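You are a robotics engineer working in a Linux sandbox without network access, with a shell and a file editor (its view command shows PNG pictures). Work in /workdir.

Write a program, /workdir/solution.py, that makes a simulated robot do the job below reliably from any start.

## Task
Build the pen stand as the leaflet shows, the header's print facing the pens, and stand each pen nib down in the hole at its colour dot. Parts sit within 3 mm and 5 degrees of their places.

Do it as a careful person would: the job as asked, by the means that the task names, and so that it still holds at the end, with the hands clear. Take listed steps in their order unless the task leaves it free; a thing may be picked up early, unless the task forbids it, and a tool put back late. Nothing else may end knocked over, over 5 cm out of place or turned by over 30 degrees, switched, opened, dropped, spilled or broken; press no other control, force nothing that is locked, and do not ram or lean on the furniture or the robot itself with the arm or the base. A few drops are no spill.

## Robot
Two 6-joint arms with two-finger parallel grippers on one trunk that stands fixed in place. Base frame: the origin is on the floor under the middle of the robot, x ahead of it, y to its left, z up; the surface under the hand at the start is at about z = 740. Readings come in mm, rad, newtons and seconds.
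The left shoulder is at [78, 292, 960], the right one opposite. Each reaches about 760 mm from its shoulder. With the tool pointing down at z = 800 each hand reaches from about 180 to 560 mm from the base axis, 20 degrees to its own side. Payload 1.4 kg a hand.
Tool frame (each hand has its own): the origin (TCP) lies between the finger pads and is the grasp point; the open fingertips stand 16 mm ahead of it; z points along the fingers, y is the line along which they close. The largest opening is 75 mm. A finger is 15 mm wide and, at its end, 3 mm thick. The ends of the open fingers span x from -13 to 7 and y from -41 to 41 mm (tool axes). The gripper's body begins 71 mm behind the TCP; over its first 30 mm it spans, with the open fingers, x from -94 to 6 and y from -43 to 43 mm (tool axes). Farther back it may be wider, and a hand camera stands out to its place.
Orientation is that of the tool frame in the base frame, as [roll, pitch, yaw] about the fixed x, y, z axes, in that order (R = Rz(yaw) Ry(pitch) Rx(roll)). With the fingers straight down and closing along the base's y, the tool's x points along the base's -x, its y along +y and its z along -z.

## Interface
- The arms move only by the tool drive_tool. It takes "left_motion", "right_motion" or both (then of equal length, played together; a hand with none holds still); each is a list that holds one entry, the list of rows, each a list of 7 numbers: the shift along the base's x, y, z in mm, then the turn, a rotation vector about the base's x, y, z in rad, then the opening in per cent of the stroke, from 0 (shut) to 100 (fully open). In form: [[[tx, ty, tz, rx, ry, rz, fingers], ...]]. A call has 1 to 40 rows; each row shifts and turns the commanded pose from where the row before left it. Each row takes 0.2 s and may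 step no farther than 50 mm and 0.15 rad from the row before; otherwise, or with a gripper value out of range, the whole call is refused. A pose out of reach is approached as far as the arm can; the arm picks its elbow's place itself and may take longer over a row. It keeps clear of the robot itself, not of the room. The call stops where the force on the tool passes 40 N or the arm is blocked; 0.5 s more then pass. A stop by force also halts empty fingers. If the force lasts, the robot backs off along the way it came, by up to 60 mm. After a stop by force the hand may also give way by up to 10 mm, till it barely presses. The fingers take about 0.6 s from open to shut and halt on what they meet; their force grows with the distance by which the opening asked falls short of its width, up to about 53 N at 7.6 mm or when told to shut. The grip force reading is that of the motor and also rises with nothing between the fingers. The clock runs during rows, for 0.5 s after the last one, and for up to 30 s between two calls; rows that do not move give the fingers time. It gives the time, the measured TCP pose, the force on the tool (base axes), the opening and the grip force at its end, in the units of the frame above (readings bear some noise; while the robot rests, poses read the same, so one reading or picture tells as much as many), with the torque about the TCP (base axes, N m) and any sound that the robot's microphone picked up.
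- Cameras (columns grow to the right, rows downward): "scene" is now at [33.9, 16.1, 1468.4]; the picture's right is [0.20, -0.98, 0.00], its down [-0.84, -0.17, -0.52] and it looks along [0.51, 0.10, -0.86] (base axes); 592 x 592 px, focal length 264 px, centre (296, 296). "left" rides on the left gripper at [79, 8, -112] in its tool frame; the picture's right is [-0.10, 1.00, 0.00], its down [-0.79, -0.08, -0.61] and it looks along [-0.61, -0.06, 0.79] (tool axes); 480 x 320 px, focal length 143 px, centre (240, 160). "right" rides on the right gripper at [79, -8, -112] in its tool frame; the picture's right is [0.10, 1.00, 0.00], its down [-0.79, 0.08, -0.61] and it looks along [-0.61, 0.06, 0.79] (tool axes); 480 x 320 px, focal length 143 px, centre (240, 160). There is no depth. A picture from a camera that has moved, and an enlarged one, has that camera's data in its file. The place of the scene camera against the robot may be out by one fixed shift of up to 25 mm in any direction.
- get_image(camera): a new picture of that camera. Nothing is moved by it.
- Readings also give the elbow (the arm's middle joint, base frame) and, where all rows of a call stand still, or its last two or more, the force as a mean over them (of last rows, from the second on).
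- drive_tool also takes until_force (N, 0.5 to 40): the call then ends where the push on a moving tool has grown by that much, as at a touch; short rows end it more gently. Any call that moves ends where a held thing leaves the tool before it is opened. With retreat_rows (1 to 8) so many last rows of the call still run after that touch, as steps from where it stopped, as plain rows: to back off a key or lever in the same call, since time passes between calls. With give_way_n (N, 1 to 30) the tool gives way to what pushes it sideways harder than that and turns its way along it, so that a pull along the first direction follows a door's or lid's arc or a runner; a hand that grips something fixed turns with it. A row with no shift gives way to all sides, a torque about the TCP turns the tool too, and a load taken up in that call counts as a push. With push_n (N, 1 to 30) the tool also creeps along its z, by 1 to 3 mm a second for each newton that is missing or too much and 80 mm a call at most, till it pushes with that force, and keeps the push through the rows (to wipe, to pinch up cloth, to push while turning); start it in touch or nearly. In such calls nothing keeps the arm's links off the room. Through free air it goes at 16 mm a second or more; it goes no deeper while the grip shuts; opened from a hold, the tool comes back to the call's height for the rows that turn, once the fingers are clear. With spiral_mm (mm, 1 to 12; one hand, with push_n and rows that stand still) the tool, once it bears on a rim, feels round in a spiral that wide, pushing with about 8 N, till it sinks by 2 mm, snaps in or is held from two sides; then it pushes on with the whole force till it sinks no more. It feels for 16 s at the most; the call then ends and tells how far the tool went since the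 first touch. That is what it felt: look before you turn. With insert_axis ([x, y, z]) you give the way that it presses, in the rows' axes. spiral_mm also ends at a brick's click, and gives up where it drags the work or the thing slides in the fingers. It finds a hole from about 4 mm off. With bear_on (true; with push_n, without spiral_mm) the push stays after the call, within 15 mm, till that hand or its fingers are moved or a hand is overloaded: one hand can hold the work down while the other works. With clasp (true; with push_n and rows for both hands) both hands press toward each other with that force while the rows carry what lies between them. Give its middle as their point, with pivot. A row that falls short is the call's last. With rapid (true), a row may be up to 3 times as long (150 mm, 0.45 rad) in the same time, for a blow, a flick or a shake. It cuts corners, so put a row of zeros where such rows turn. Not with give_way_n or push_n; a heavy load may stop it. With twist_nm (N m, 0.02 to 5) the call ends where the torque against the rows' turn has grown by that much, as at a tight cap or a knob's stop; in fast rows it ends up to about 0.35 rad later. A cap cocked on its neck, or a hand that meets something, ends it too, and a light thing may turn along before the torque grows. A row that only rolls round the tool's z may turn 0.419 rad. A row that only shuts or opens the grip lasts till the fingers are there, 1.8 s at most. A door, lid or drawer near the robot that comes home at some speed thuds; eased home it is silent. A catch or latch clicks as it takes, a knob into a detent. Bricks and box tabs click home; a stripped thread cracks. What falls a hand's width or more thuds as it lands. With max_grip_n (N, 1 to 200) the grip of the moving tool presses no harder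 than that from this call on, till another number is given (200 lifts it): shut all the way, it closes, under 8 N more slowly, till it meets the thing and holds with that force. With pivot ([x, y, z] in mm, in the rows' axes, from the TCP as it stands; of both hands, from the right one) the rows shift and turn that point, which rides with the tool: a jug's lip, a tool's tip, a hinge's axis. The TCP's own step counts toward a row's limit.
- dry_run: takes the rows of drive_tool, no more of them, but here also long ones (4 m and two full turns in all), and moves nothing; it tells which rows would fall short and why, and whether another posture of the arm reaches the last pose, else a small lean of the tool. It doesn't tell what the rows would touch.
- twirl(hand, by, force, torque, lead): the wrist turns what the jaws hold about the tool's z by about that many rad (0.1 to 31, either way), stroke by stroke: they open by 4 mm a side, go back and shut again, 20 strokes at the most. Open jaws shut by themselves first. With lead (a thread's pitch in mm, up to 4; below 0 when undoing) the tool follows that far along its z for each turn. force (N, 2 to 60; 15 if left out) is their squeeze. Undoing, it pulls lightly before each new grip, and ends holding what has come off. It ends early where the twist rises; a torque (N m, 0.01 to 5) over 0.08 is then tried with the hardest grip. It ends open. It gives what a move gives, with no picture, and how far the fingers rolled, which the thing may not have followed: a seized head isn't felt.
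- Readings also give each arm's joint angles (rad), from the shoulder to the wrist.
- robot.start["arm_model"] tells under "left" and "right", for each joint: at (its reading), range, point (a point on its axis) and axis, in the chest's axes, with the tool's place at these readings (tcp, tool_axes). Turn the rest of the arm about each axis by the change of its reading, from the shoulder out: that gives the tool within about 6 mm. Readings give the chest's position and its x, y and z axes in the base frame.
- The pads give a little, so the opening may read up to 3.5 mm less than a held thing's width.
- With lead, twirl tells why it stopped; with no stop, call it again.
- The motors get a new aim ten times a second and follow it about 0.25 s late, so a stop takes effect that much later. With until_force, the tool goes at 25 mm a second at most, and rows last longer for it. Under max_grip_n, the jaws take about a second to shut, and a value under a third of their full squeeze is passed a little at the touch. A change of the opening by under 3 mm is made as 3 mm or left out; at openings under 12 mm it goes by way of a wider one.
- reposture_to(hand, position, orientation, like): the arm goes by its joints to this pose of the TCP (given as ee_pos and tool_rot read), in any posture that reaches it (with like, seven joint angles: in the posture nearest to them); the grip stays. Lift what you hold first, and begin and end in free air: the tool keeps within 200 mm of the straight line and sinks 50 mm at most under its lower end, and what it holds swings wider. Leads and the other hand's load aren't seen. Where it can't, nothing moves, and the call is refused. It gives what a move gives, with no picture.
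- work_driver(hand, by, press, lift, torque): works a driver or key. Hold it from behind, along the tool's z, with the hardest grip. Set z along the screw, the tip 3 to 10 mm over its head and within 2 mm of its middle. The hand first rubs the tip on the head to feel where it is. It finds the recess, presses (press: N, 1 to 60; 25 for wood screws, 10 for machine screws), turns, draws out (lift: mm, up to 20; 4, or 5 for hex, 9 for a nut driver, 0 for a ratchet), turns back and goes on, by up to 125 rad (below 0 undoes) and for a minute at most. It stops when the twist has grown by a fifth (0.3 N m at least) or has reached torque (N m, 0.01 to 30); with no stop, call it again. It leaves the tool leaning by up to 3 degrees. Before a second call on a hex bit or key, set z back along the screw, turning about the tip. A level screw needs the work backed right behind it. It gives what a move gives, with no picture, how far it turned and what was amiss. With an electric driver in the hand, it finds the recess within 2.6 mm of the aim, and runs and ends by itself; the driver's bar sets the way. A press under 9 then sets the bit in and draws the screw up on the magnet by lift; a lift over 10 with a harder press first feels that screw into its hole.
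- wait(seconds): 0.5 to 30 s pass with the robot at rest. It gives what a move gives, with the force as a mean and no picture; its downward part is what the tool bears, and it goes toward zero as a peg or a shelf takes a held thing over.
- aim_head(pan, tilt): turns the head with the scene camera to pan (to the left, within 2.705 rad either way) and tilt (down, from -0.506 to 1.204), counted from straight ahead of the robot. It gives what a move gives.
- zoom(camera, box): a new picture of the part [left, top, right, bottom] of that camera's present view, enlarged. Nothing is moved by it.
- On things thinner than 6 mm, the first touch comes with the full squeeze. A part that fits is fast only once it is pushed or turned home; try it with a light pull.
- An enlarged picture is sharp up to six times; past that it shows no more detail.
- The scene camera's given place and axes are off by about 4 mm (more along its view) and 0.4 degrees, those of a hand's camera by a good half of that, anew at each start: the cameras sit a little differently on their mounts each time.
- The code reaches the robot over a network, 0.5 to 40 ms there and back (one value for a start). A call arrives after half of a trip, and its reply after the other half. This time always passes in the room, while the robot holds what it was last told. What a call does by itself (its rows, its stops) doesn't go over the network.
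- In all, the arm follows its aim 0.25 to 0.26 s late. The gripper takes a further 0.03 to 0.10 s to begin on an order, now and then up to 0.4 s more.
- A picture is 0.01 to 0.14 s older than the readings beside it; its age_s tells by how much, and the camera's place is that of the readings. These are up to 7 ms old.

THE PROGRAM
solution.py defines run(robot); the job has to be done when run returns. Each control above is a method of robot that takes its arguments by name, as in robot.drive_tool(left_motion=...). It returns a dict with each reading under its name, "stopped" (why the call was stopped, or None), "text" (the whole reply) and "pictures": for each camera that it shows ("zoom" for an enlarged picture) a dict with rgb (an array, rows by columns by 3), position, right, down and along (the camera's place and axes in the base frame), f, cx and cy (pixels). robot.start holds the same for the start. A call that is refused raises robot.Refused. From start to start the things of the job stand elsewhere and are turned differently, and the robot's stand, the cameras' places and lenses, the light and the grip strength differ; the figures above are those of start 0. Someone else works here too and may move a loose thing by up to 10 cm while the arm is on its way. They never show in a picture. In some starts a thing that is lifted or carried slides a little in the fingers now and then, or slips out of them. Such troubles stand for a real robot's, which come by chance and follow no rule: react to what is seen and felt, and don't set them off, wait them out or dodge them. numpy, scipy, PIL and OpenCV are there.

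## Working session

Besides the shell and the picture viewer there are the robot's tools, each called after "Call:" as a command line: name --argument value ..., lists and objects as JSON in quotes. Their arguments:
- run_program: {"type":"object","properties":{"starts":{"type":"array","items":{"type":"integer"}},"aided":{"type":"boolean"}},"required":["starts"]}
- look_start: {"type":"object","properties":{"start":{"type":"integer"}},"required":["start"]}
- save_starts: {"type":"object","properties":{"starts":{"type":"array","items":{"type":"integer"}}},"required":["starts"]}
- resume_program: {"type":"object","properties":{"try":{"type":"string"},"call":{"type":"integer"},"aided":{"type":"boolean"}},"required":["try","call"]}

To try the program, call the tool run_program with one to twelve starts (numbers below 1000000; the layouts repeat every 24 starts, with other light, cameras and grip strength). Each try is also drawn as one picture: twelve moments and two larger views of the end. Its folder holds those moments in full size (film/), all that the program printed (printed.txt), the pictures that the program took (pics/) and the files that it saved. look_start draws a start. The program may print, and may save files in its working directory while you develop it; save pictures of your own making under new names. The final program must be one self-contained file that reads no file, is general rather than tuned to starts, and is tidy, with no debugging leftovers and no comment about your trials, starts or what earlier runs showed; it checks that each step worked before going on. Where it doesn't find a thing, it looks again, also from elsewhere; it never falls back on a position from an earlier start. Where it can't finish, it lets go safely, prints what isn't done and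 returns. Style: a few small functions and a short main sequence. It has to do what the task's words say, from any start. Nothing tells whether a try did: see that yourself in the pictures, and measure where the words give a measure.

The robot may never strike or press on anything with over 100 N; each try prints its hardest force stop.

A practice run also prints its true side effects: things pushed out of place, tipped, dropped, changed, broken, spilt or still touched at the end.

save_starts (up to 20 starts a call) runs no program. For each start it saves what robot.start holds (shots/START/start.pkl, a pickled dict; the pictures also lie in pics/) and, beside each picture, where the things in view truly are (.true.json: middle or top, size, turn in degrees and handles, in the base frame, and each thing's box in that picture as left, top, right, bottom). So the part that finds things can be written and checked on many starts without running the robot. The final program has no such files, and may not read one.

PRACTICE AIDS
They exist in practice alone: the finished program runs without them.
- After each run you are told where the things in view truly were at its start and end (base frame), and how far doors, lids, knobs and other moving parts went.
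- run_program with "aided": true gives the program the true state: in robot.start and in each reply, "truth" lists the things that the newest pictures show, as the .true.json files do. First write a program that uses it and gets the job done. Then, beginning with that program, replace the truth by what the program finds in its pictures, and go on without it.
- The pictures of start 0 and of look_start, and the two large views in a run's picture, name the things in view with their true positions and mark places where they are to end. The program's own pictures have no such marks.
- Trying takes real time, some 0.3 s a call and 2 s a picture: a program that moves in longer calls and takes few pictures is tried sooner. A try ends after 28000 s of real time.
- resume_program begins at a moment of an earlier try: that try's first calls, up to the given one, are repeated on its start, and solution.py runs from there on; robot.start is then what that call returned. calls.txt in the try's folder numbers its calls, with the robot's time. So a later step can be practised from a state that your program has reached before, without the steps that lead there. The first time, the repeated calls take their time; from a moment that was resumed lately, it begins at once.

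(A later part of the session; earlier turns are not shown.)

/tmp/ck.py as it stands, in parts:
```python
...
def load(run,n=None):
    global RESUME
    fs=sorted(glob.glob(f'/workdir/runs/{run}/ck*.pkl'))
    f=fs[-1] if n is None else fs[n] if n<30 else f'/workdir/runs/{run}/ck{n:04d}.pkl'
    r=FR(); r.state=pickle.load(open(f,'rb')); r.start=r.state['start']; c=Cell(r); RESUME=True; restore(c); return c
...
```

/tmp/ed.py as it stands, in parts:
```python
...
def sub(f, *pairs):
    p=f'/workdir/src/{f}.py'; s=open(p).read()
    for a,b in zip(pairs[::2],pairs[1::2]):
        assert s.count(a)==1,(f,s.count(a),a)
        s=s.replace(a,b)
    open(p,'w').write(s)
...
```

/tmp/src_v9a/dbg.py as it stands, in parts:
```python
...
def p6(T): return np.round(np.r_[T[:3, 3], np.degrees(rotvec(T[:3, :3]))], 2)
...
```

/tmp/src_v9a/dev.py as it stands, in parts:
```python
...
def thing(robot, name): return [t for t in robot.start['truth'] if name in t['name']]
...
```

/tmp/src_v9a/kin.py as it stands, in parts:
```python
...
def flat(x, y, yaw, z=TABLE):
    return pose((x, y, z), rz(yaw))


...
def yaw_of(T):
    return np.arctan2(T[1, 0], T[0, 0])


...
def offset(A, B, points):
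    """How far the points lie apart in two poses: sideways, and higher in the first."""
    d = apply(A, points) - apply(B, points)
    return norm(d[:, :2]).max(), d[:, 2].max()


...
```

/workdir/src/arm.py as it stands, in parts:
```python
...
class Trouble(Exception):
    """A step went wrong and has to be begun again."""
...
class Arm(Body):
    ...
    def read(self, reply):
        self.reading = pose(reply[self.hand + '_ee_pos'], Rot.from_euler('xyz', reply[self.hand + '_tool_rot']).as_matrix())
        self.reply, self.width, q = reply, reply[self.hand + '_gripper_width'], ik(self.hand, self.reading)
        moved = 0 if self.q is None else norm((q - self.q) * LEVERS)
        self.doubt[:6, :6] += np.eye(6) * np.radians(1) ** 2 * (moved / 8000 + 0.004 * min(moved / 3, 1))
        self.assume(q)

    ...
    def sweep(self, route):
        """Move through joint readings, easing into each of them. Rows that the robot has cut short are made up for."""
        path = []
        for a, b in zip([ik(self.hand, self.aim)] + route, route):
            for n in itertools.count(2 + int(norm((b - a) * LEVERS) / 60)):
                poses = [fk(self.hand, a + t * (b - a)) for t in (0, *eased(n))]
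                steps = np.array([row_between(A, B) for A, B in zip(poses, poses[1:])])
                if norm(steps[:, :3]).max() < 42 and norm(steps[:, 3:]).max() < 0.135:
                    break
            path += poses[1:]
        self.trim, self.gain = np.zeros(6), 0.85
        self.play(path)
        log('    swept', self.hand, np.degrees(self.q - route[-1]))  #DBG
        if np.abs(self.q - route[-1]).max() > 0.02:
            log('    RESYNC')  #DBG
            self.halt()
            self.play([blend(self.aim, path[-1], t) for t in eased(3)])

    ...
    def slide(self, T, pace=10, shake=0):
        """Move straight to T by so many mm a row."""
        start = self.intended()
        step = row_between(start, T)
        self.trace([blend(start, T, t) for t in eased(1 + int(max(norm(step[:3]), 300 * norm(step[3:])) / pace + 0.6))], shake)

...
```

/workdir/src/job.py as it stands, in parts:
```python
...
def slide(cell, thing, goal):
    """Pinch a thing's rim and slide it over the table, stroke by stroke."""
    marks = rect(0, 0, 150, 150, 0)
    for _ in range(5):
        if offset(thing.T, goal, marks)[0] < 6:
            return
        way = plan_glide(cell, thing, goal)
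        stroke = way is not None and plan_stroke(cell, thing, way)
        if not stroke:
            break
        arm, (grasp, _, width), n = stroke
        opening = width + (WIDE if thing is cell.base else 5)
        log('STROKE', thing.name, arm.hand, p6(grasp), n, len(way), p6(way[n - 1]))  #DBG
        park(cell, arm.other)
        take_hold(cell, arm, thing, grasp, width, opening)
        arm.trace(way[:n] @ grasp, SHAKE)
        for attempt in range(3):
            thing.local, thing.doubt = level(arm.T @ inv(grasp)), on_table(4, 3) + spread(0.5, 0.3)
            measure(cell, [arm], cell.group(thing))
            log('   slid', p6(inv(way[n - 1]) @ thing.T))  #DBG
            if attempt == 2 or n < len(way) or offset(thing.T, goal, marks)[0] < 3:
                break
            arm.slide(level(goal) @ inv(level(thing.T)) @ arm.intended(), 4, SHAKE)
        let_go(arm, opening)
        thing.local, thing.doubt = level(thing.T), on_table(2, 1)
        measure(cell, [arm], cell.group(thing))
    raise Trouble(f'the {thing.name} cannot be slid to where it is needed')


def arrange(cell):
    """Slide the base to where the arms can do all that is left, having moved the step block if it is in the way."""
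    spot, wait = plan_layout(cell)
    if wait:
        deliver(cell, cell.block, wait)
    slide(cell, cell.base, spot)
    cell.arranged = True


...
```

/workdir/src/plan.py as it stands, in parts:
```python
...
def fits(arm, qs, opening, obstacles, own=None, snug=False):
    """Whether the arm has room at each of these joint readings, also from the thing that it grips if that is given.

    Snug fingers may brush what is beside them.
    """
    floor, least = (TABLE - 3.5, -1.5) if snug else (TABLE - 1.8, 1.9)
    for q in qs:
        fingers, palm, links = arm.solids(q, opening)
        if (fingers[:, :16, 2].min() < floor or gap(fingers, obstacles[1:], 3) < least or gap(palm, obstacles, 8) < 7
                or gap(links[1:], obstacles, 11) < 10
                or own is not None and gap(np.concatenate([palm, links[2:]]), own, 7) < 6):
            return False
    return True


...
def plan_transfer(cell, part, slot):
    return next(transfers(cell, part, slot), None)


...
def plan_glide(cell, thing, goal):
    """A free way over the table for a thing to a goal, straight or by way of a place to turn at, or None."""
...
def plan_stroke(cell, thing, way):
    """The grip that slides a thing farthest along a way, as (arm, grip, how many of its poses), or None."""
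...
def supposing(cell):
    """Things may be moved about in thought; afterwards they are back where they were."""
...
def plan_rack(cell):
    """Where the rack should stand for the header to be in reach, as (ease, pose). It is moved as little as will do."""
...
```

```bash
cd /workdir; grep -c RESYNC runs/041_*/log.txt | tr '\n' ' '; grep -n "TROUBLE" -B9 -A3 runs/041_start96/log.txt | cut -c1-170; echo; grep -n "TROUBLE" -B14 -A2 runs/041_start100/log.txt | cut -c1-170; grep -n "STROKE\|slid " runs/041_start100/log.txt runs/041_start104/log.txt | cut -c1-190
```

```text
runs/041_start100/log.txt:3 runs/041_start101/log.txt:3 runs/041_start102/log.txt:1 runs/041_start103/log.txt:1 runs/041_start104/log.txt:4 runs/041_start105/log.txt:2 runs/041_start106/log.txt:0 runs/041_start107/log.txt:0 runs/041_start96/log.txt:1 runs/041_start97/log.txt:2 runs/041_start98/log.txt:1 runs/041_start99/log.txt:4 130-    settle left [ 0.06 -0.42  1.73  0.06 -0.06 -0.12] 1.8 [0. 0. 0. 0. 0. 0.]
131-  look 20 leftsi:29/55 all 29/55 z 3.4
132-   SUSPECTS ['left side panel', 'left hand']
133-  look 21 leftsi:88/89 all 88/89 z 4.4
134-   in hand [  7.58  -0.61  20.21  -0.34 -12.87  -0.02] 3.8
135-    settle left [ 0.25 -0.26  2.58  0.4  -0.13 -0.06] 2.6 [0. 0. 0. 0. 0. 0.]
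136-  look 22 leftsi:86/82 all 86/82 z 0.9
137-   in hand [  7.71  -0.51  20.74  -0.25 -13.02   0.02] 3.8
138-   route left 3 22 13 19
139:TROUBLE the left hand stopped: row 14 (row 14: joint 4 at its end (1 is at the shoulder); short by 6.0 mm and 0.087 rad) call 108
140-   route left 2 30 45 60
141-    swept left [ 0.37  0.21  0.48 -0.61 -0.23  0.34]
142-   route right 1 30 60 60

92-   no plan for right side panel
93-   layout [480.  80. 740.   0.   0. -84.] 0
94-   no plan for right side panel
95-   layout [ 460.  -20.  740.   -0.   -0. -102.] 0
96-   no plan for right side panel
97-   layout [ 480.  -20.  740.   -0.   -0. -102.] 0
98-STROKE base right [-45.    55.    30.66   0.   150.     0.  ] 41 66 [496.18 -11.87 740.     0.     0.   -26.01]
99-   route left 1 30 60 60
100-    swept left [ 0.25 -0.21 -0.03 -0.04  0.28  0.28]
101-   route right 1 22 60 31
102-    swept right [ 0.06 -0.44  0.1  -0.11  0.25  0.5 ]
103-  look 5 base:41/26 all 41/26 z 1.8
104-   SUSPECTS ['base', 'right hand']
105-  look 6 base:43/28 all 43/28 z 1.9
106:TROUBLE the base is not where it was call 31
107-   route right 2 30 33 60
108-    swept right [ 0.16  0.38 -0.   -0.38  0.32 -0.26]
--
312-   part off 10 [-2.42  0.78  3.56 -0.22  0.31  0.19] in hand [-0.18  0.01 -0.42  0.18 -0.53 -0.2 ]
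313-    settle left [ 0.62 -0.35  0.31 -0.01  0.07 -0.08] 0.8 [-0.02 -0.48 -0.53  0.07 -0.08  0.01]
314-    settle left [ 0.3  -0.04 -0.64 -0.07  0.07 -0.25] 0.9 [-0.01 -0.47 -0.59  0.11 -0.1  -0.01]
315-    settle left [ 0.67  0.45 -0.03 -0.03 -0.04  0.03] 0.8 [-0.   -0.44 -0.6   0.11 -0.13 -0.07]
316-  look 43 base:98/94/76 rights:77/87/90 leftsi:87/79/76 stepbl:96/90/93 all 91/85/83 z 1.0
317-   part off 10 [-0.09  0.41 -0.17  0.04 -0.03 -0.08] in hand [-0.17 -0.03 -0.32  0.22 -0.53 -0.2 ]
318-    lower (0, 0, 0) [-3.12  2.95 -5.67 -0.71 -0.11  0.09] 6.4
319-    lower (0, 1.5, 0) [-3.7   3.8  -5.67 -0.59 -0.28  0.25] 6.6
320-    lower (0, -1.5, 0) [-1.19 -0.43 -2.1  -0.21  0.07  0.19] 2.4
321-  look 44 base:98/97/80 rights:76/80/86 leftsi:87/78/80 stepbl:87/80/84 all 89/85/83 z 1.1
322-   part off 0 [-0.17  0.48  0.72 -0.04 -0.03 -0.06] in hand [-0.21 -0.03 -0.49  0.23 -0.46 -0.2 ]
323-  look 45 stepbl:85/91/92 base:99/97/79 rights:74/93/86 leftsi:79/81/83 all 87/91/84 z 1.7
324-SEATED step block [-0.17  0.32 -0.04 -0.03 -0.14 -0.12]
325-CHECKPOINT 214 t 340.0
326:TROUBLE the rack cannot be slid to where it is needed call 214
327-   route left 2 30 24 60
328-    swept left [ 0.23  0.14 -0.2  -0.04 -0.23  0.1 ]
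runs/041_start100/log.txt:98:STROKE base right [-45.    55.    30.66   0.   150.     0.  ] 41 66 [496.18 -11.87 740.     0.     0.   -26.01]
runs/041_start100/log.txt:186:STROKE base left [ 35.    55.    30.66   0.   150.     0.  ] 77 77 [460.  80. 740.  -0.  -0. -93.]
runs/041_start100/log.txt:197:   slid [-1.22  7.52  0.13 -0.02 -0.02  0.37]
runs/041_start100/log.txt:199:   slid [-0.83  0.4   0.18 -0.05 -0.03 -0.22]
runs/041_start100/log.txt:326:TROUBLE the rack cannot be slid to where it is needed call 214
runs/041_start104/log.txt:32:STROKE base left [  0.  55.  32.   0. 180.   0.] 58 58 [400.  60. 740.  -0.  -0. -93.]
runs/041_start104/log.txt:45:   slid [5.06 7.41 0.22 0.17 0.01 1.65]
runs/041_start104/log.txt:47:   slid [ 1.36  0.88  0.18  0.15  0.11 -0.54]
```

```bash
cd /workdir; sed -n 150,330p src/plan.py
```

```text
            if ease[n] > 0.15 and can_meet(cell, part, poses[n], *plans):
                return poses[n], *plans
    raise Trouble(f'no hand can take the {part.name} to its place')


def glide(A, B, turn):
    """Poses on the table from A to B, turning by the given angle."""
    n = 2 + int(max(norm(B[:3, 3] - A[:3, 3]) / 6, abs(turn) / 0.05))
    return np.stack([flat(*(A[:2, 3] + t * (B[:2, 3] - A[:2, 3])), yaw_of(A) + t * turn) for t in np.linspace(0, 1, n)])


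def plan_glide(cell, thing, goal):
    """A free way over the table for a thing to a goal, straight or by way of a place to turn at, or None."""
    start, obstacles = thing.T, cell.obstacles(*cell.group(thing))[1:]
    need = min(10, gap(thing.shape.at(start), obstacles) - 1)
    turn = wrap(yaw_of(goal) - yaw_of(start))
    for turn in [turn] + [turn - np.sign(turn) * 2 * np.pi] * int(abs(turn) > 2):
        ways = [glide(start, goal, turn)]
        for dx, dy in sorted(itertools.product(range(-75, 76, 25), repeat=2), key=norm):
            A, B = (flat(*(start[:2, 3] + goal[:2, 3]) / 2 + (dx, dy), yaw_of(T)) for T in (start, goal))
            ways.append(np.concatenate([glide(start, A, 0), glide(A, B, turn), glide(B, goal, 0)]))
        for way in ways:
            if all(gap(thing.shape.at(T), obstacles, 11) >= need and overhang(cell, thing, T) < 45 for T in [*way[::8], *way]):
                return way
    return None


def plan_stroke(cell, thing, way):
    """The grip that slides a thing farthest along a way, as (arm, grip, how many of its poses), or None."""
    obstacles, options, best = cell.obstacles(*cell.group(thing)), [], None
    for arm in [arm for arm in cell.arms if not arm.load]:
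        qs = arm.joints(stations(way[:, None], np.stack([grip.pose for grip in thing.grips]), up(30) @ way[:, None]))
        ease = np.minimum.accumulate(slack(qs).min(0))
        options += [(n / len(way) + min(ease[n - 1, g], 0.2) + thing.grips[g].merit, arm, thing.grips[g], qs[:2, :n, g])
                    for g, n in enumerate((ease > 0.06).sum(0)) if n > 1]
    for _, arm, grip, qs in sorted(options, key=lambda option: -option[0]):
        owns = (np.concatenate([t.shape.at(T @ inv(thing.T) @ t.T) for t in cell.group(thing)]) for T in way)
        blocked = (i for i, own in zip(range(qs.shape[1]), owns) if not fits(arm, qs[:, i], grip.width + WIDE, obstacles, own))
        n = next(blocked, qs.shape[1])
        if n > (best[2] if best else 1):
            best = arm, grip, n
        if n == qs.shape[1]:
            break
    return best


@contextlib.contextmanager
def supposing(cell):
    """Things may be moved about in thought; afterwards they are back where they were."""
    saved = [dict(vars(thing)) for thing in cell.things]
    try:
        yield
    finally:
        for thing, state in zip(cell.things, saved):
            vars(thing).update(state)


def plan_rack(cell):
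    """Where the rack should stand for the header to be in reach, as (ease, pose). It is moved as little as will do."""
    rack, here, home, best = cell.rack, cell.rack.T, cell.rack.home, (0, cell.rack.T)
    moves = [flat(home[0, 3] - d, home[1, 3], yaw_of(home) + np.radians(a)) for d in (0, 28) for a in (19, -19)]
    with supposing(cell):
        for rack.local in [here] + moves:
            if rack.local is here or gap(rack.shape.at(rack.T), cell.obstacles(*cell.group(rack))[1:]) > 8:
                plan = plan_transfer(cell, cell.header, cell.header.place)
                if plan and plan[0] > best[0] + 0.02:
                    best = plan[0], rack.local
                if best[0] > 0.09:
                    break
    return best


def ease_of_building(cell, least):
    """How far from their limits the joints can stay while the parts go into the stand; nought if that is too little."""
    worst = 0.2
    with supposing(cell):
        for part in cell.parts:
            if part.parent is cell.base:
                continue
            if part.parent in cell.arms:
                part.sit(part.berth)
            if part.local is AWAY or part.fallen:
                ease = worst
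            elif part is cell.header and part.parent is cell.rack:
                ease, T = plan_rack(cell)
                ease *= 1 if T is cell.rack.local else 0.45
            else:
                ease = (plan_transfer(cell, part, part.place) or [0])[0]
            worst = min(worst, ease)
            if worst < least:
                log('   no plan for', part.name)  #DBG
                return 0
            part.sit(part.place)
    return worst


def plan_base(cell):
    """Where the base should stand for the arms to do it all, as (ease, pose)."""
    base, here, best = cell.base, cell.base.T, (0, None)
    others, fixed = cell.obstacles(*cell.group(base))[1:], cell.obstacles(*cell.group(base), cell.block)[len(ROOM):]

    def cost(T):
        away = norm(T[:2, 3] - here[:2, 3]) / 200 + abs(wrap(yaw_of(T) + 1.5)) * 2 + norm((T[:2, 3] - (400, 40)) / (100, 200))
        return away - gap(base.shape.at(T), fixed, 90) / 60 - 0.6 * (T is here)

    grid = itertools.product(range(320, 481, 20), range(-100, 201, 20), np.radians(range(-102, -65, 9)))
    spots = [flat(*spot) for spot in grid]
    spots = sorted([here] + [T for T in spots if gap(base.shape.at(T), others) > 12 and overhang(cell, base, T) < 20], key=cost)
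    for n, T in enumerate(spots[:300]):
        with supposing(cell):
            base.local = T
            ease = ease_of_building(cell, best[0] + 0.01)
        log('   layout', p6(T), round(ease, 2))  #DBG
        if ease and (T is here or plan_glide(cell, base, T) is not None):
            best = ease, T
        if best[0] > max(0.15 - 0.002 * n, 0.03):
            break
    return best


def plan_layout(cell):
    """Where the base should stand, and where the step block should wait if it is in the way."""
    base, block = cell.base, cell.block
    ease, spot = plan_base(cell)
    if ease < 0.05:
        with supposing(cell):
            block.local = AWAY
            better, goal = plan_base(cell)
            way = plan_glide(cell, base, goal) if better > ease + 0.03 else None
        if way is not None:
            swept = np.concatenate([cell.obstacles(block)[1:]] + [base.shape.at(T) for T in way[::-2]])
            for wait in table_slots(cell, block, swept)[:60]:
                with supposing(cell):
                    if plan_transfer(cell, block, wait):
                        block.local, base.local = wait.local, goal
                        if ease_of_building(cell, ease + 0.03):
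                            return goal, wait
    if spot is None:
        raise Trouble('there is no place for the base from which the arms reach everything')
    return spot, None


def information(cell, camera, part):
    """What an enlarged picture from a camera would tell of a part's pose against the stand."""
    view = View(cell.lenses[camera.name], camera)
    J = np.vstack([Edges(view, b, cell.scene(), [part, camera]).J for b in [part] + cell.group(cell.base)])
    H = 4 * J.T @ J + np.linalg.inv(block_diag(spread(1e3, 1e3), spread(3, 0.5)))
    return H[:6, :6] - H[:6, 6:] @ np.linalg.solve(H[6:, 6:], H[6:, :6])


def plan_watch(cell, arm, part, slot):
    """Joint readings from which an arm's camera best sees a part, and how it stands to a slot if the other arm holds it."""
    worker, start, options = arm.other, arm.q, [arm.q]
    stops = [worker.q] + ([worker.joints(slot.T @ inv(part.local))] if slot else [])
    obstacles = np.concatenate([cell.obstacles()] + [solids for q in stops for solids in worker.solids(q, STROKE)])
    target = apply(up(slot.depth) @ slot.T if slot else part.T, part.guides).mean(0)
    turns = np.stack([rz(roll) @ rx(side) @ ry(0.21) for roll in np.linspace(-1.5, 1.5, 7) for side in (-0.5, 0, 0.5)])
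    for bearing, slope, distance in itertools.product(np.radians(range(-150, 151, 25)), np.radians((35, 52, 68)), (240, 320)):
        sight = rz(bearing) @ ry(-slope) @ DOWN
        qs = arm.joints(np.stack([pose(target - distance * sight[:, 2] - R @ arm.mount[:3, 3], R) for R in sight @ turns]))
        qs = sorted(qs[slack(qs) > 0.12], key=lambda q: np.abs(q - start).sum())
        options += list(itertools.islice((q for q in qs[:8] if arm.room(q, obstacles) > 38), 1))
    known = information(cell, cell.eye, part) + information(cell, worker.camera, part) + np.linalg.inv(spread(3, 3))
    levers = [np.hstack([np.eye(3), np.cross(np.eye(3), guide).T])[:2 if slot else 3] for guide in part.guides]

    def blur(q):
        arm.assume(q)
        cov = np.linalg.inv(known + information(cell, arm.camera, part))
        arm.assume(start)
        return max(np.trace(A @ cov @ A.T) for A in levers) * (1 + 0.05 * np.abs(q - start).sum() + 0.4 * (q is not start))

    options = sorted(options[int(arm.room(start, obstacles) < 30):], key=blur)
    log('   watch', len(options), [round(blur(q) ** 0.5, 3) for q in options[:3]], options[0] is start)  #DBG
    return options[:3]
```

```bash
cd /workdir; grep -n "RESYNC" -B3 runs/041_*/log.txt | grep "swept" | cut -c1-150; sed -n 326,365p runs/041_start100/log.txt | cut -c1-170 | grep -v "review\|look"; sed -n '/PICK right side/,/CHECKPOINT/p;/PICK left side/,/CHECKPOINT/p;/PICK header/,/CHECKPOINT/p' runs/041_start104/log.txt | grep -v "lower\|part off" | cut -c1-150 | head -90
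```

```text
runs/041_start100/log.txt-301-    swept left [ 0.3  -0.68  1.54 -0.54 -0.16 -0.05]
runs/041_start100/log.txt-515-    swept right [-0.16 -0.93  1.67 -0.86  0.04  0.28]
runs/041_start100/log.txt-676-    swept right [ 0.14 -1.11  1.46 -0.66 -0.37 -0.08]
runs/041_start101/log.txt-609-    swept right [-0.26 -0.19  1.07  2.02 -0.86  0.33]
runs/041_start101/log.txt-766-    swept left [ 0.37 -0.99  1.22 -1.63  0.36  0.85]
runs/041_start101/log.txt-815-    swept right [-0.12 -1.22  0.88 -0.21  0.28  0.09]
runs/041_start102/log.txt-524-    swept left [ 0.25 -0.89  1.47 -0.71 -0.41  0.4 ]
runs/041_start103/log.txt-71-    swept right [ 0.21 -0.18 -0.05 -0.17  0.32  0.41]
runs/041_start103/log.txt-73-    swept left [-0.12 -1.2   1.67 -0.79 -0.2  -0.29]
runs/041_start104/log.txt-188-    swept right [ 0.37  0.63 -0.51  1.95  1.06 -0.15]
runs/041_start104/log.txt-336-    swept right [-0.17  0.23 -1.27  0.91 -0.56 -0.28]
runs/041_start104/log.txt-426-    swept right [-0.18 -0.8   1.3  -0.82 -0.38  0.29]
runs/041_start104/log.txt-465-    swept right [-0.06 -1.16  2.16 -0.68 -0.23 -0.02]
runs/041_start105/log.txt-218-    swept left [ 0.19 -0.32  1.37 -0.79  0.05  0.79]
runs/041_start105/log.txt-322-    swept left [ 0.2  -1.07  1.82 -1.91  0.26  0.65]
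runs/041_start96/log.txt-364-    swept right [-0.3  -0.44  1.36 -0.68 -0.08 -0.06]
runs/041_start97/log.txt-108-    swept left [-0.21 -0.52  1.24 -0.53 -0.07 -0.03]
runs/041_start97/log.txt-240-    swept right [ 0.22  0.69 -0.08 -0.09  1.26  0.52]
runs/041_start98/log.txt-433-    swept right [ 0.16  0.72 -1.34  0.7   0.13 -0.13]
runs/041_start99/log.txt-85-    swept left [ 0.14  0.5  -1.38  0.44  0.45  0.49]
runs/041_start99/log.txt-168-    swept left [ 0.03 -1.43  3.42 -1.61  0.44  0.3 ]
runs/041_start99/log.txt-317-    swept right [-0.04  0.83 -0.9  -0.04 -0.23  0.33]
runs/041_start99/log.txt-319-    swept left [-0.2  -0.06 -0.3   1.43  0.86 -0.57]
runs/041_start99/log.txt-505-    swept right [-0.28 -0.9   1.88 -0.43 -0.32  0.3 ]
TROUBLE the rack cannot be slid to where it is needed call 214
   route left 2 30 24 60
    swept left [ 0.23  0.14 -0.2  -0.04 -0.23  0.1 ]
   route right 2 30 57 60
    swept right [ 0.33  0.3   0.06 -0.5  -0.29  0.19]
CHECKPOINT 222 t 356.3
PICK header left 0.1 [-62.     0.   135.   173.87  -0.    46.59] (np.int64(53), np.int64(53))
   route left 2 22 60 25
    swept left [ 0.01 -0.39 -0.06  0.25  0.25  0.29]
    settle left [ 0.1   0.42 -0.55 -0.08  0.05 -0.07] 0.7 [0. 0. 0. 0. 0. 0.]
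    settle left [ 0.03 -0.09 -0.69 -0.01 -0.1  -0.1 ] 0.7 [0. 0. 0. 0. 0. 0.]
   at grasp [ 0.03 -0.09 -0.69 -0.01 -0.1  -0.1 ]
   width header 2.3
    settle left [-3.08  0.43  2.85 -0.41 -0.69 -0.2 ] 4.4 [0. 0. 0. 0. 0. 0.]
    settle left [-0.7   0.38  0.31  0.15 -0.01  0.15] 0.8 [-0.03 -0.3   0.02 -0.01 -0.62 -0.06]
   in hand [ 0.14  1.59  1.68  0.57 -0.05  0.2 ] 2.3
   route left 2 22 8 14
    swept left [ 0.    0.51 -0.34 -0.03  0.48 -0.28]
   watch 20 [np.float64(0.321), np.float64(0.335), np.float64(0.364)] False
   route right 1 22 60 59
    swept right [-0.12 -0.2   0.26  0.18 -0.51 -0.2 ]
PICK right side panel left 0.25 [   0.     21.88   86.15 -122.59  122.59    9.65] (np.int64(55), np.int64(55))
   route left 2 22 36 23
    swept left [ 0.32 -0.23 -0.35  0.36  0.38 -0.3 ]
  look 10 rights:92/97 rack:84/97 leftsi:92/96 header:98/97 all 93/97 z 2.9
    settle left [ 1.35 -0.19 -0.31  0.05  0.03  0.13] 1.4 [0. 0. 0. 0. 0. 0.]
  look 11 rights:86/88 rack:68/96 leftsi:88/89 header:90/95 all 82/92 z 1.4
    settle left [ 0.52 -1.18  0.67 -0.05 -0.02  0.08] 1.4 [0. 0. 0. 0. 0. 0.]
    settle left [ 0.12  0.94  0.19 -0.16 -0.07  0.08] 1.0 [-0.13 -0.26  0.23 -0.02 -0.04 -0.07]
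   at grasp [ 0.12  0.94  0.19 -0.16 -0.07  0.08]
   width right side panel 4.4
    settle left [ 0.09  2.78  0.99 -0.41  0.11 -0.06] 3.1 [-0.13 -0.26  0.23 -0.02 -0.04 -0.07]
  look 12 rights:94/89 all 94/89 z 0.6
   in hand [ 0.7  -0.02  0.64  0.25 -0.1   0.03] 4.4
   route left 2 22 15 19
    swept left [-0.18  0.1  -0.47  0.32  0.11  0.29]
   watch 10 [np.float64(0.364), np.float64(0.404), np.float64(0.438)] False
   route right 1 22 60 60
    swept right [-0.   -0.72  0.15  0.13  0.3   0.33]
  look 13 base:94/99/89 rights:94/90/87 all 94/97/88 z 3.3
    settle left [-0.3   0.83  3.29 -0.38  0.24 -0.13] 3.6 [0. 0. 0. 0. 0. 0.]
    settle left [ 0.47  0.23  0.15  0.14  0.2  -0.08] 0.8 [ 0.08 -0.54  0.34 -0.16 -0.11 -0.06]
  look 14 base:95/99/89 rights:96/89/88 all 95/96/89 z 1.6
    settle left [ 2.04  0.14  2.89 -0.06  0.37  0.16] 3.9 [ 0.08 -0.54  0.34 -0.16 -0.11 -0.06]
    settle left [ 1.49  0.85  0.41 -0.13  0.02  0.07] 1.9 [ 0.06 -0.63  0.15 -0.03 -0.03 -0.03]
    settle left [-0.06 -0.08 -0.64 -0.08 -0.04  0.01] 0.7 [ 0.04 -0.54 -0.06  0.05 -0.06 -0.03]
  look 15 base:98/99/89 rights:94/90/89 all 98/97/89 z 1.0
  look 16 base:98/99/83 rights:91/90/81 all 97/97/82 z 1.4
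  look 17 rights:90/88/82 base:98/99/84 all 97/97/83 z 1.0
SEATED right side panel [ 0.29 -0.08 -0.12  0.09 -0.02 -0.01]
CHECKPOINT 91 t 144.1
PICK left side panel left 0.25 [   0.     28.    116.    127.28 -127.28   -0.  ] (np.int64(55), np.int64(55))
   route left 4 22 24 15
    swept left [ 0.18  0.29  0.04 -0.08 -0.11  0.02]
  look 18 leftsi:91/97 rack:82/98 header:98/96 all 88/98 z 2.1
    settle left [-1.01 -1.2   1.84  0.22 -0.06  0.09] 2.5 [0. 0. 0. 0. 0. 0.]
    settle left [ 0.6   1.56 -1.8  -0.31  0.33 -0.12] 2.5 [-0.1  -0.02 -0.33  0.16  0.04 -0.03]
    settle left [ 0.35  0.97 -0.71 -0.25  0.1  -0.14] 1.3 [-0.13 -0.01 -0.18  0.15 -0.1  -0.11]
  look 19 leftsi:84/86 rack:80/97 header:97/95 all 85/92 z 1.6
    settle left [ 0.39  0.54  0.62  0.08 -0.29 -0.05] 0.9 [-0.13 -0.01 -0.18  0.15 -0.1  -0.11]
   at grasp [ 0.39  0.54  0.62  0.08 -0.29 -0.05]
   width left side panel 4.4
    settle left [ 0.14 -0.08  1.78  0.3  -0.28 -0.01] 1.8 [-0.13 -0.01 -0.18  0.15 -0.1  -0.11]
  look 20 leftsi:92/93 all 92/93 z 0.6
   in hand [-0.37 -0.03  0.47 -0.1   0.49 -0.03] 4.4
   route left 3 22 14 19
    swept left [ 0.04 -0.07  0.11 -0.2  -0.23 -0.07]
   watch 9 [np.float64(0.329), np.float64(0.352), np.float64(0.363)] False
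   route right 1 22 60 51
    swept right [-0.26 -0.36  0.5  -0.25 -0.18 -0.22]
  look 21 base:98/98/99 rights:91/93/94 leftsi:91/93/89 all 95/96/95 z 2.9
    settle left [-0.24 -0.1   2.68 -0.13  0.12 -0.06] 2.7 [0. 0. 0. 0. 0. 0.]
    settle left [-0.63  0.11  0.32 -0.06  0.01 -0.06] 0.7 [-0.02 -0.29 -0.08  0.24 -0.07 -0.08]
  look 22 base:98/97/99 rights:89/90/94 leftsi:91/83/90 all 95/93/95 z 1.8
    settle left [-0.65 -1.31 -0.25  0.26  0.04  0.16] 2.0 [-0.02 -0.29 -0.08  0.24 -0.07 -0.08]
    settle left [-1.6  -0.54 -1.07 -0.02 -0.38  0.06] 2.7 [-0.05 -0.38  0.09  0.18  0.05 -0.02]
    settle left [-0.16 -0.05  1.11 -0.04  0.07 -0.12] 1.1 [-0.06 -0.37  0.18  0.19  0.01 -0.02]
  look 23 base:98/98/99 rights:92/90/95 leftsi:91/91/92 all 95/95/96 z 1.4
  look 24 base:98/98/99 rights:96/89/93 leftsi:84/87/91 all 94/94/96 z 1.3
  look 25 leftsi:84/96/87 base:98/99/99 rights:95/89/94 all 94/96/95 z 1.2
SEATED left side panel [-0.39  0.27 -0.5   0.04  0.11 -0.08]
CHECKPOINT 133 t 205.0
PICK header right 0.24 [  62.      0.    135.   -137.89    0.    115.7 ] (np.int64(53), np.int64(53))
   route left 1 30 43 51
    swept left [ 0.5   0.37  0.12 -0.47  0.2   0.54]
   route right 3 22 17 25
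    swept right [ 0.11 -0.63  0.21  0.72  0.31 -0.57]
  look 36 header:96/97 rack:87/98 all 92/98 z 1.7
    settle right [-1.69 -0.54 -0.88 -0.19  0.09 -0.07] 1.9 [0. 0. 0. 0. 0. 0.]
  look 37 header:83/97 rack:94/80 all 87/97 z 0.8
    settle right [ 0.51 -1.08 -0.41 -0.05  0.17 -0.01] 1.3 [0. 0. 0. 0. 0. 0.]
   at grasp [ 0.51 -1.08 -0.41 -0.05  0.17 -0.01]
   width header 2.3
    settle right [17.87 -1.82 -1.09  0.77  2.26  1.29] 18.6 [0. 0. 0. 0. 0. 0.]
    settle right [16.45 -0.32 -0.77  0.31  2.04  1.26] 17.0 [ 0.07 -0.57 -0.42 -1.33 -0.76  0.3 ]
  look 38 header:84/96 all 84/96 z 1.1
   in hand [ 0.13 -0.    1.43  0.02  0.11  0.05] 2.3
    settle right [-7.93  2.58 -0.13 -0.94 -1.05 -0.27] 8.7 [ 0.09 -0.87 -0.62 -1.72 -0.96  0.41]
    settle right [-8.52  1.59 -1.37 -0.49 -0.71 -0.53] 9.0 [ 0.1  -0.79 -0.55 -1.51 -0.65  0.28]
  look 39 header:87/96 all 87/96 z 1.3
   in hand [-0.28  0.13  2.27 -0.14  0.03  0.1 ] 2.3
   route right 2 22 20 14
    swept right [ 0.37  0.63 -0.51  1.95  1.06 -0.15]
    RESYNC
   watch 16 [np.float64(0.325), np.float64(0.37), np.float64(0.412)] False
   route left 1 22 51 60
    swept left [ 0.07 -0.26  0.28 -0.34  0.14  0.53]
  look 40 base:99/98/94 rights:98/95/86 leftsi:94/91/97 stepbl:93/94/93 header:93/92/96 all 96/95/94 z 2.3
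    settle right [ 5.34  1.23 -1.01  0.23  0.58  1.07] 7.6 [0. 0. 0. 0. 0. 0.]
    settle right [ 0.29 -0.5  -0.01  0.1  -0.02 -0.01] 0.8 [ 0.09 -0.19 -0.27 -0.5  -0.3  -0.02]
  look 41 base:98/98/94 rights:98/95/87 leftsi:94/92/70 stepbl:94/94/94 header:81/90/96 all 94/94/89 z 1.9
```

```bash
cd /workdir; python3 - <<'EOF'
import cv2,numpy as np
ims=[cv2.imread(f'/workdir/runs/041_start104/look{n:03d}.jpg') for n in (37,38,39)]
w=max(i.shape[1] for i in ims)
cv2.imwrite('/tmp/v.png',np.vstack([np.pad(i,((0,0),(0,w-i.shape[1]),(0,0))) for i in ims]))
EOF
grep -n CHECKPOINT runs/041_start104/log.txt | head -6; sed -n 186,215p runs/041_start104/calls.txt | tr '\n' ';'; grep -h "settle" runs/041_*/log.txt runs/036_*/log.txt | awk -F']' '{split($2,a," "); if (a[1]>10) print}' | cut -c1-120 | head -40
```

```text
49:CHECKPOINT 50 t 79.9
84:CHECKPOINT 91 t 144.1
120:CHECKPOINT 133 t 205.0
167:CHECKPOINT 186 t 286.9
220:CHECKPOINT 248 t 376.3
263:CHECKPOINT 301 t 452.5
186 286.9 s zoom;187 288.6 s drive_tool;188 292.6 s drive_tool;189 296.1 s drive_tool;190 296.1 s zoom;191 296.1 s zoom;192 299.2 s drive_tool;193 299.2 s zoom;194 299.3 s zoom;195 302.1 s drive_tool;196 303.6 s drive_tool;197 307.0 s drive_tool;198 309.9 s drive_tool;199 309.9 s zoom;200 309.9 s zoom;201 313.0 s drive_tool;202 315.6 s drive_tool;203 315.6 s zoom;204 315.6 s zoom;205 320.5 s drive_tool;206 321.2 s reposture_to;207 322.7 s drive_tool;208 327.6 s drive_tool;209 327.6 s zoom;210 327.7 s zoom;211 327.7 s zoom;212 331.1 s drive_tool;213 333.6 s drive_tool;214 333.6 s zoom;215 333.7 s zoom;    settle right [ 4.21  6.77 -9.71 -1.35  0.92 -0.39] 12.9 [ 0.06  0.12 -0.58  0.55 -0.06 -0.02]
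    settle right [ 4.59  6.46 -8.89 -1.54  0.95 -0.66] 12.3 [ 0.18  0.44 -0.25  0.62  0.2   0.04]
    settle right [ 4.63  6.41 -8.65 -1.53  0.76 -0.57] 12.0 [ 0.24  0.7  -0.18  0.82  0.36  0.11]
    settle right [-4.49 -5.72  9.    1.38 -0.68  0.49] 11.8 [ 0.27  0.94 -0.09  1.01  0.46  0.14]
    settle right [-3.83 -6.98  8.36  1.36 -0.91  0.35] 11.9 [ 0.24  0.67 -0.16  0.89  0.37  0.12]
    settle right [-6.96 -4.23  9.36  1.23 -1.59  0.64] 12.8 [ 0.16  0.51 -0.39  0.81  0.21  0.09]
    settle right [-5.6  -4.81  8.76  0.99 -1.29  0.39] 11.7 [ 0.13  0.18 -0.33  0.58 -0.16  0.03]
    settle right [15.62 -4.11  1.15  0.34  1.84 -0.73] 18.0 [0. 0. 0. 0. 0. 0.]
    settle right [ 9.81  1.34  4.08 -0.19  1.49  0.07] 11.1 [ 0.07  0.03 -0.01 -0.05  0.01  0.05]
    settle right [17.87 -1.82 -1.09  0.77  2.26  1.29] 18.6 [0. 0. 0. 0. 0. 0.]
    settle right [16.45 -0.32 -0.77  0.31  2.04  1.26] 17.0 [ 0.07 -0.57 -0.42 -1.33 -0.76  0.3 ]
    settle right [14.81 -2.29  0.42  0.3   1.65  0.3 ] 15.5 [0. 0. 0. 0. 0. 0.]
    settle right [17.97 -1.78  0.22  0.86  2.04  0.84] 18.6 [ 0.04  0.08 -0.43  0.31 -0.12 -0.02]
    settle right [ 5.36  0.65  0.41 -0.89  3.18  1.03] 10.5 [0. 0. 0. 0. 0. 0.]
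    settle right [ 2.48 -0.19 -4.06 -0.01  3.22  1.68] 19.4 [0. 0. 0. 0. 0. 0.]
    settle right [-4.18 -0.96 -6.32  0.35  1.35 -0.02] 12.4 [-0.23 -1.4   1.72 -1.72 -1.72 -0.64]
    settle right [-5.59 -0.52 -6.67  0.54  1.31  0.14] 12.9 [-0.23 -1.65  1.72 -1.72 -1.72 -0.58]
    settle right [-4.1  -0.34 -6.79  0.53  1.28 -0.01] 12.5 [-0.25 -1.71  1.72 -1.72 -1.72 -0.7 ]
    settle right [-7.36 -0.84 -8.34  0.54  1.12 -0.43] 14.8 [-0.23 -1.7   1.72 -1.72 -1.72 -0.73]
    settle right [-7.83 -0.66 -8.38  0.48  1.26 -0.22] 15.3 [-0.22 -1.72  1.72 -1.72 -1.72 -0.65]
    settle right [-7.65 -0.04 -8.42  0.7   1.22 -0.28] 15.1 [-0.22 -1.72  1.72 -1.72 -1.72 -0.63]
    settle right [-6.3  -0.19 -7.95  0.67  1.46 -0.18] 15.0 [-0.23 -1.63  1.72 -1.72 -1.72 -0.69]
    settle right [-2.71 -1.78 -6.58  0.54  1.49  0.08] 13.0 [-0.24 -1.57  1.72 -1.72 -1.72 -0.74]
    settle right [-6.78 -0.1  -7.56  0.45  1.48 -0.23] 14.9 [-0.21 -1.71  1.72 -1.72 -1.72 -0.75]
    settle right [-6.67 -1.08 -7.73  0.45  1.37 -0.21] 14.7 [-0.24 -1.72  1.72 -1.72 -1.72 -0.73]
    settle right [-8.54 -1.15 -8.47  0.61  1.34 -0.37] 16.2 [-0.25 -1.72  1.72 -1.72 -1.72 -0.69]
    settle right [-8.08 -1.34 -8.5   0.64  1.19 -0.16] 15.4 [-0.27 -1.72  1.72 -1.72 -1.72 -0.7 ]
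    settle right [-6.94 -1.05 -8.47  0.47  1.37 -0.14] 15.4 [-0.27 -1.72  1.72 -1.72 -1.72 -0.77]
    settle right [-3.64 -0.77 -5.83  0.51  1.22  0.1 ] 11.2 [-0.26 -1.72  1.72 -1.72 -1.72 -0.73]
    settle right [-6.8  -0.65 -8.13  0.4   1.12 -0.5 ] 14.4 [-0.26 -1.72  1.72 -1.72 -1.72 -0.8 ]
    settle right [-5.86 -0.62 -7.76  0.47  1.27 -0.17] 14.0 [-0.24 -1.72  1.72 -1.72 -1.72 -0.64]
    settle right [-6.76 -1.32 -7.46  0.58  1.18  0.06] 13.7 [-0.23 -1.72  1.72 -1.72 -1.72 -0.6 ]
    settle right [-6.36 -1.11 -7.04  0.39  1.07 -0.21] 12.9 [-0.23 -1.72  1.72 -1.72 -1.72 -0.71]
    settle right [-5.08 -1.43 -6.99  0.54  1.3  -0.14] 13.2 [-0.22 -1.72  1.72 -1.72 -1.72 -0.67]
    settle right [-6.02 -1.82 -6.8   0.58  1.07 -0.08] 12.6 [-0.22 -1.72  1.72 -1.72 -1.72 -0.67]
    settle right [-5.4  -1.46 -6.4   0.53  1.23 -0.35] 12.7 [-0.22 -1.72  1.72 -1.72 -1.72 -0.74]
    settle right [-8.71 -1.4  -8.27  0.6   1.34 -0.39] 16.2 [-0.23 -1.72  1.72 -1.72 -1.72 -0.72]
    settle right [-8.83 -1.78 -8.63  0.65  1.22 -0.35] 16.2 [-0.26 -1.72  1.72 -1.72 -1.72 -0.73]
    settle right [-7.26 -2.13 -7.55  0.82  1.03 -0.28] 14.0 [-0.27 -1.72  1.72 -1.72 -1.72 -0.76]
    settle right [-8.01 -1.26 -8.64  0.69  1.25 -0.43] 15.9 [-0.27 -1.72  1.72 -1.72 -1.72 -0.88]
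```

View /tmp/v.png

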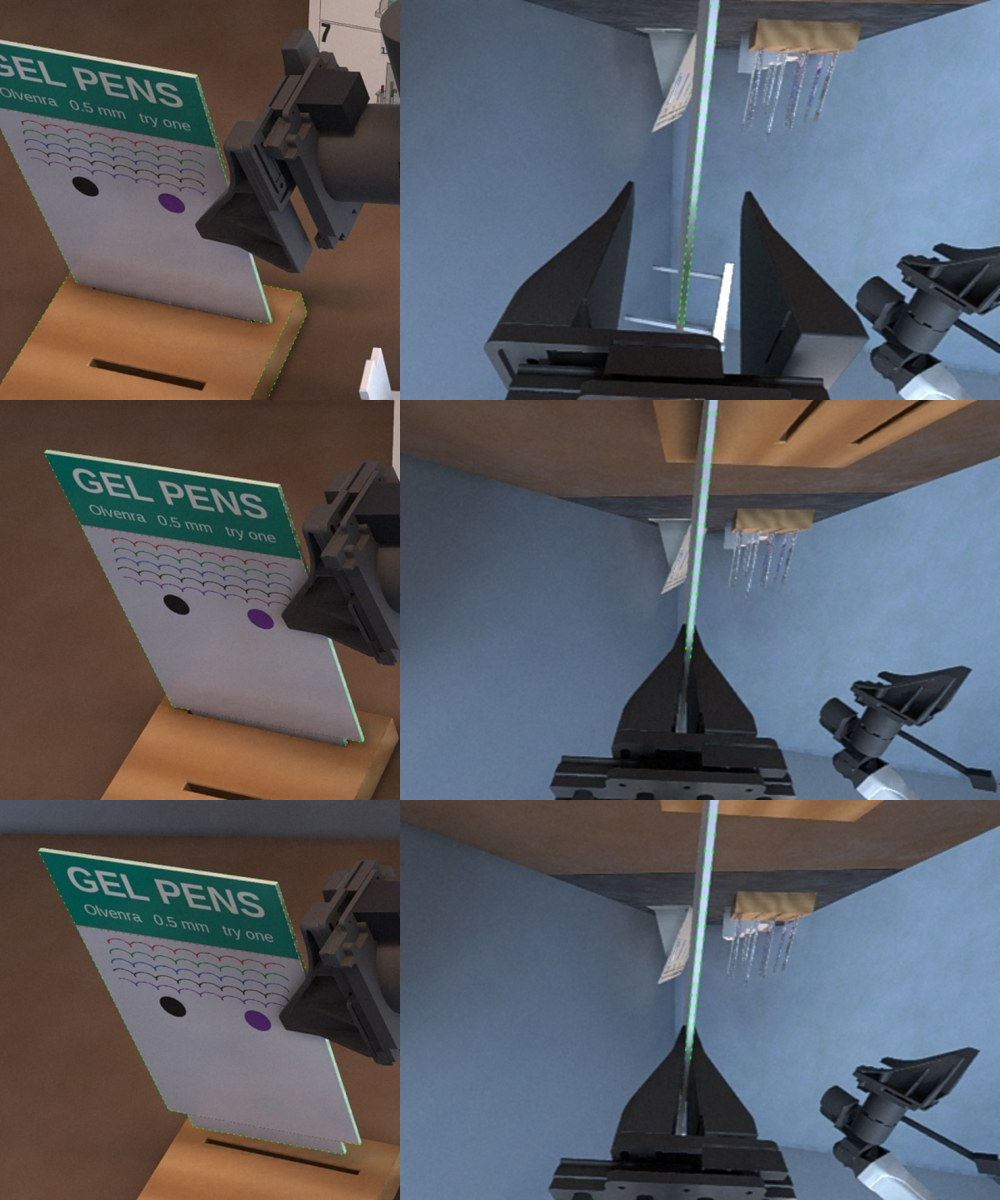

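```bash
cd /workdir; cat > /tmp/e2.py <<'EOF'
exec(open('/tmp/ed.py').read())
sub('arm',"route[-1]).max() > 0.02:","route[-1]).max() > 0.025:")
sub('job',
'''"""Pinch a thing's rim and slide it over the table, stroke by stroke."""''',
'''"""Pinch a thing's rim and slide it over the table, stroke by stroke. Tells whether it got there."""''',
"""        if offset(thing.T, goal, marks)[0] < 6:
            return
""","""        if offset(thing.T, goal, marks)[0] < 6:
            return True
""",
"""    raise Trouble(f'the {thing.name} cannot be slid to where it is needed')
""","""    return False
""",
"""    slide(cell, cell.base, spot)
""","""    if not slide(cell, cell.base, spot):
        raise Trouble('the base cannot be slid to where it is needed')
""")
EOF
python3 /tmp/e2.py; cat > /tmp/t42.py <<'EOF'
exec(open('/tmp/ck.py').read())
c=load('041_start100',214)
e,T=plan_rack(c); print(e,p6(T),p6(c.rack.T),p6(c.rack.home)); p=plan_transfer(c,c.header,c.header.place); print(p and p.ease)
w=plan_glide(c,c.rack,T); print(w is not None and len(w)); print(w is not None and plan_stroke(c,c.rack,w))
for d in (0,28):
  for a in (19,-19):
    G=flat(c.rack.home[0,3]-d,c.rack.home[1,3],yaw_of(c.rack.home)+np.radians(a)); w=plan_glide(c,c.rack,G); s=w is not None and plan_stroke(c,c.rack,w)
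    with supposing(c):
        c.rack.local=G; p=plan_transfer(c,c.header,c.header.place)
    print(d,a,w is not None and len(w), s and s[2], p and p.ease)
EOF
python3 /tmp/t42.py; grep -n "grips" src/cell.py src/shapes.py
```

```text
0.25 [470.58 307.71 740.     0.     0.   -51.59] [470.51 307.66 739.97   0.2   -0.16 -70.55] [470.58 307.71 739.97   0.22  -0.16 -70.59]
0.08588453672925911
False
False
0 19 False False 0.25
0 -19 8 8 None
28 19 False False 0.25
28 -19 8 8 0.25
src/cell.py:13:def grips(width, points, turns, tilts, middle=(0, 0), depths=(16,), frame=np.eye(4)):
src/cell.py:23:    return [grip for tilt in depths for grip in grips(width, points, turns, (tilt, -tilt), points[0][:2], (depths[tilt],))]
src/cell.py:44:    def __init__(self, name, shape, tint, grips=(), yaws=np.arange(0, 360, 7.5)):
src/cell.py:46:        self.tint, self.grips, self.yaws, self.rests, self.fallen = tint, grips, yaws, [np.eye(4)], False
src/cell.py:63:    def __init__(self, name, shape, tint, grips, berth, place, guides, turns=HALF_TURNS[:1], wobble=0.03, rests=(), spares=()):
src/cell.py:64:        super().__init__(name, shape, tint, grips)
src/cell.py:74:        """It is in no slot: it may lie in any way, and may need other grips."""
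src/cell.py:76:        self.grips, self.rests = self.grips + self.spares * (not self.fallen), self.lying
src/cell.py:82:    back_rim = grips(31, [(x, 55, 22) for x in (-40, 0, 40)], (0, 180), tilts, depths=(6,))
src/cell.py:83:    side_rims = grips(31, [(x, 18, 22) for x in (-82, 82)], (90, 270), tilts, depths=(6,))
src/cell.py:84:    rack_rim = grips(22, [(x, -74, 26) for x in (-12, 8, 28)], (0, 180), tilts, (0, -74), (8,))
src/cell.py:92:        return grips(5, points, (90, -90), range(-most, most + 1, 9), (0, 12), (depth,))
src/cell.py:105:        return grips(42 + face % 2 * 4, points, (0,), range(-60, 61, 10), frame=pose((0, 0, 23), rx(face * np.pi / 2)))
src/cell.py:117:    return Part('header', header_shape(), WHITE, grips(3, top + sides, (0, 180), range(-90, 91, 10)), berth, place,
src/cell.py:123:    across = grips(46, points, (0,), range(-60, 61, 5), depths=(1.5, 3.5, 6, 9.5))
src/cell.py:124:    ends = grips(46, [(91.5, 0, 3)], (0,), (-4, 0), depths=(13,)) + grips(46, [(-98, 0, 2.5)], (0,), (47, 50, 53), depths=(13,))
src/cell.py:126:    spares = grips(6, [(x, 0, 23) for x in (0, 30, -30, 60, -60)], (0, 180), range(-60, 61, 15), frame=on_edge)
src/cell.py:133:    by_cap = grips(11, [(0, 0, 132)], (0,), range(0, 71, 10))
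```

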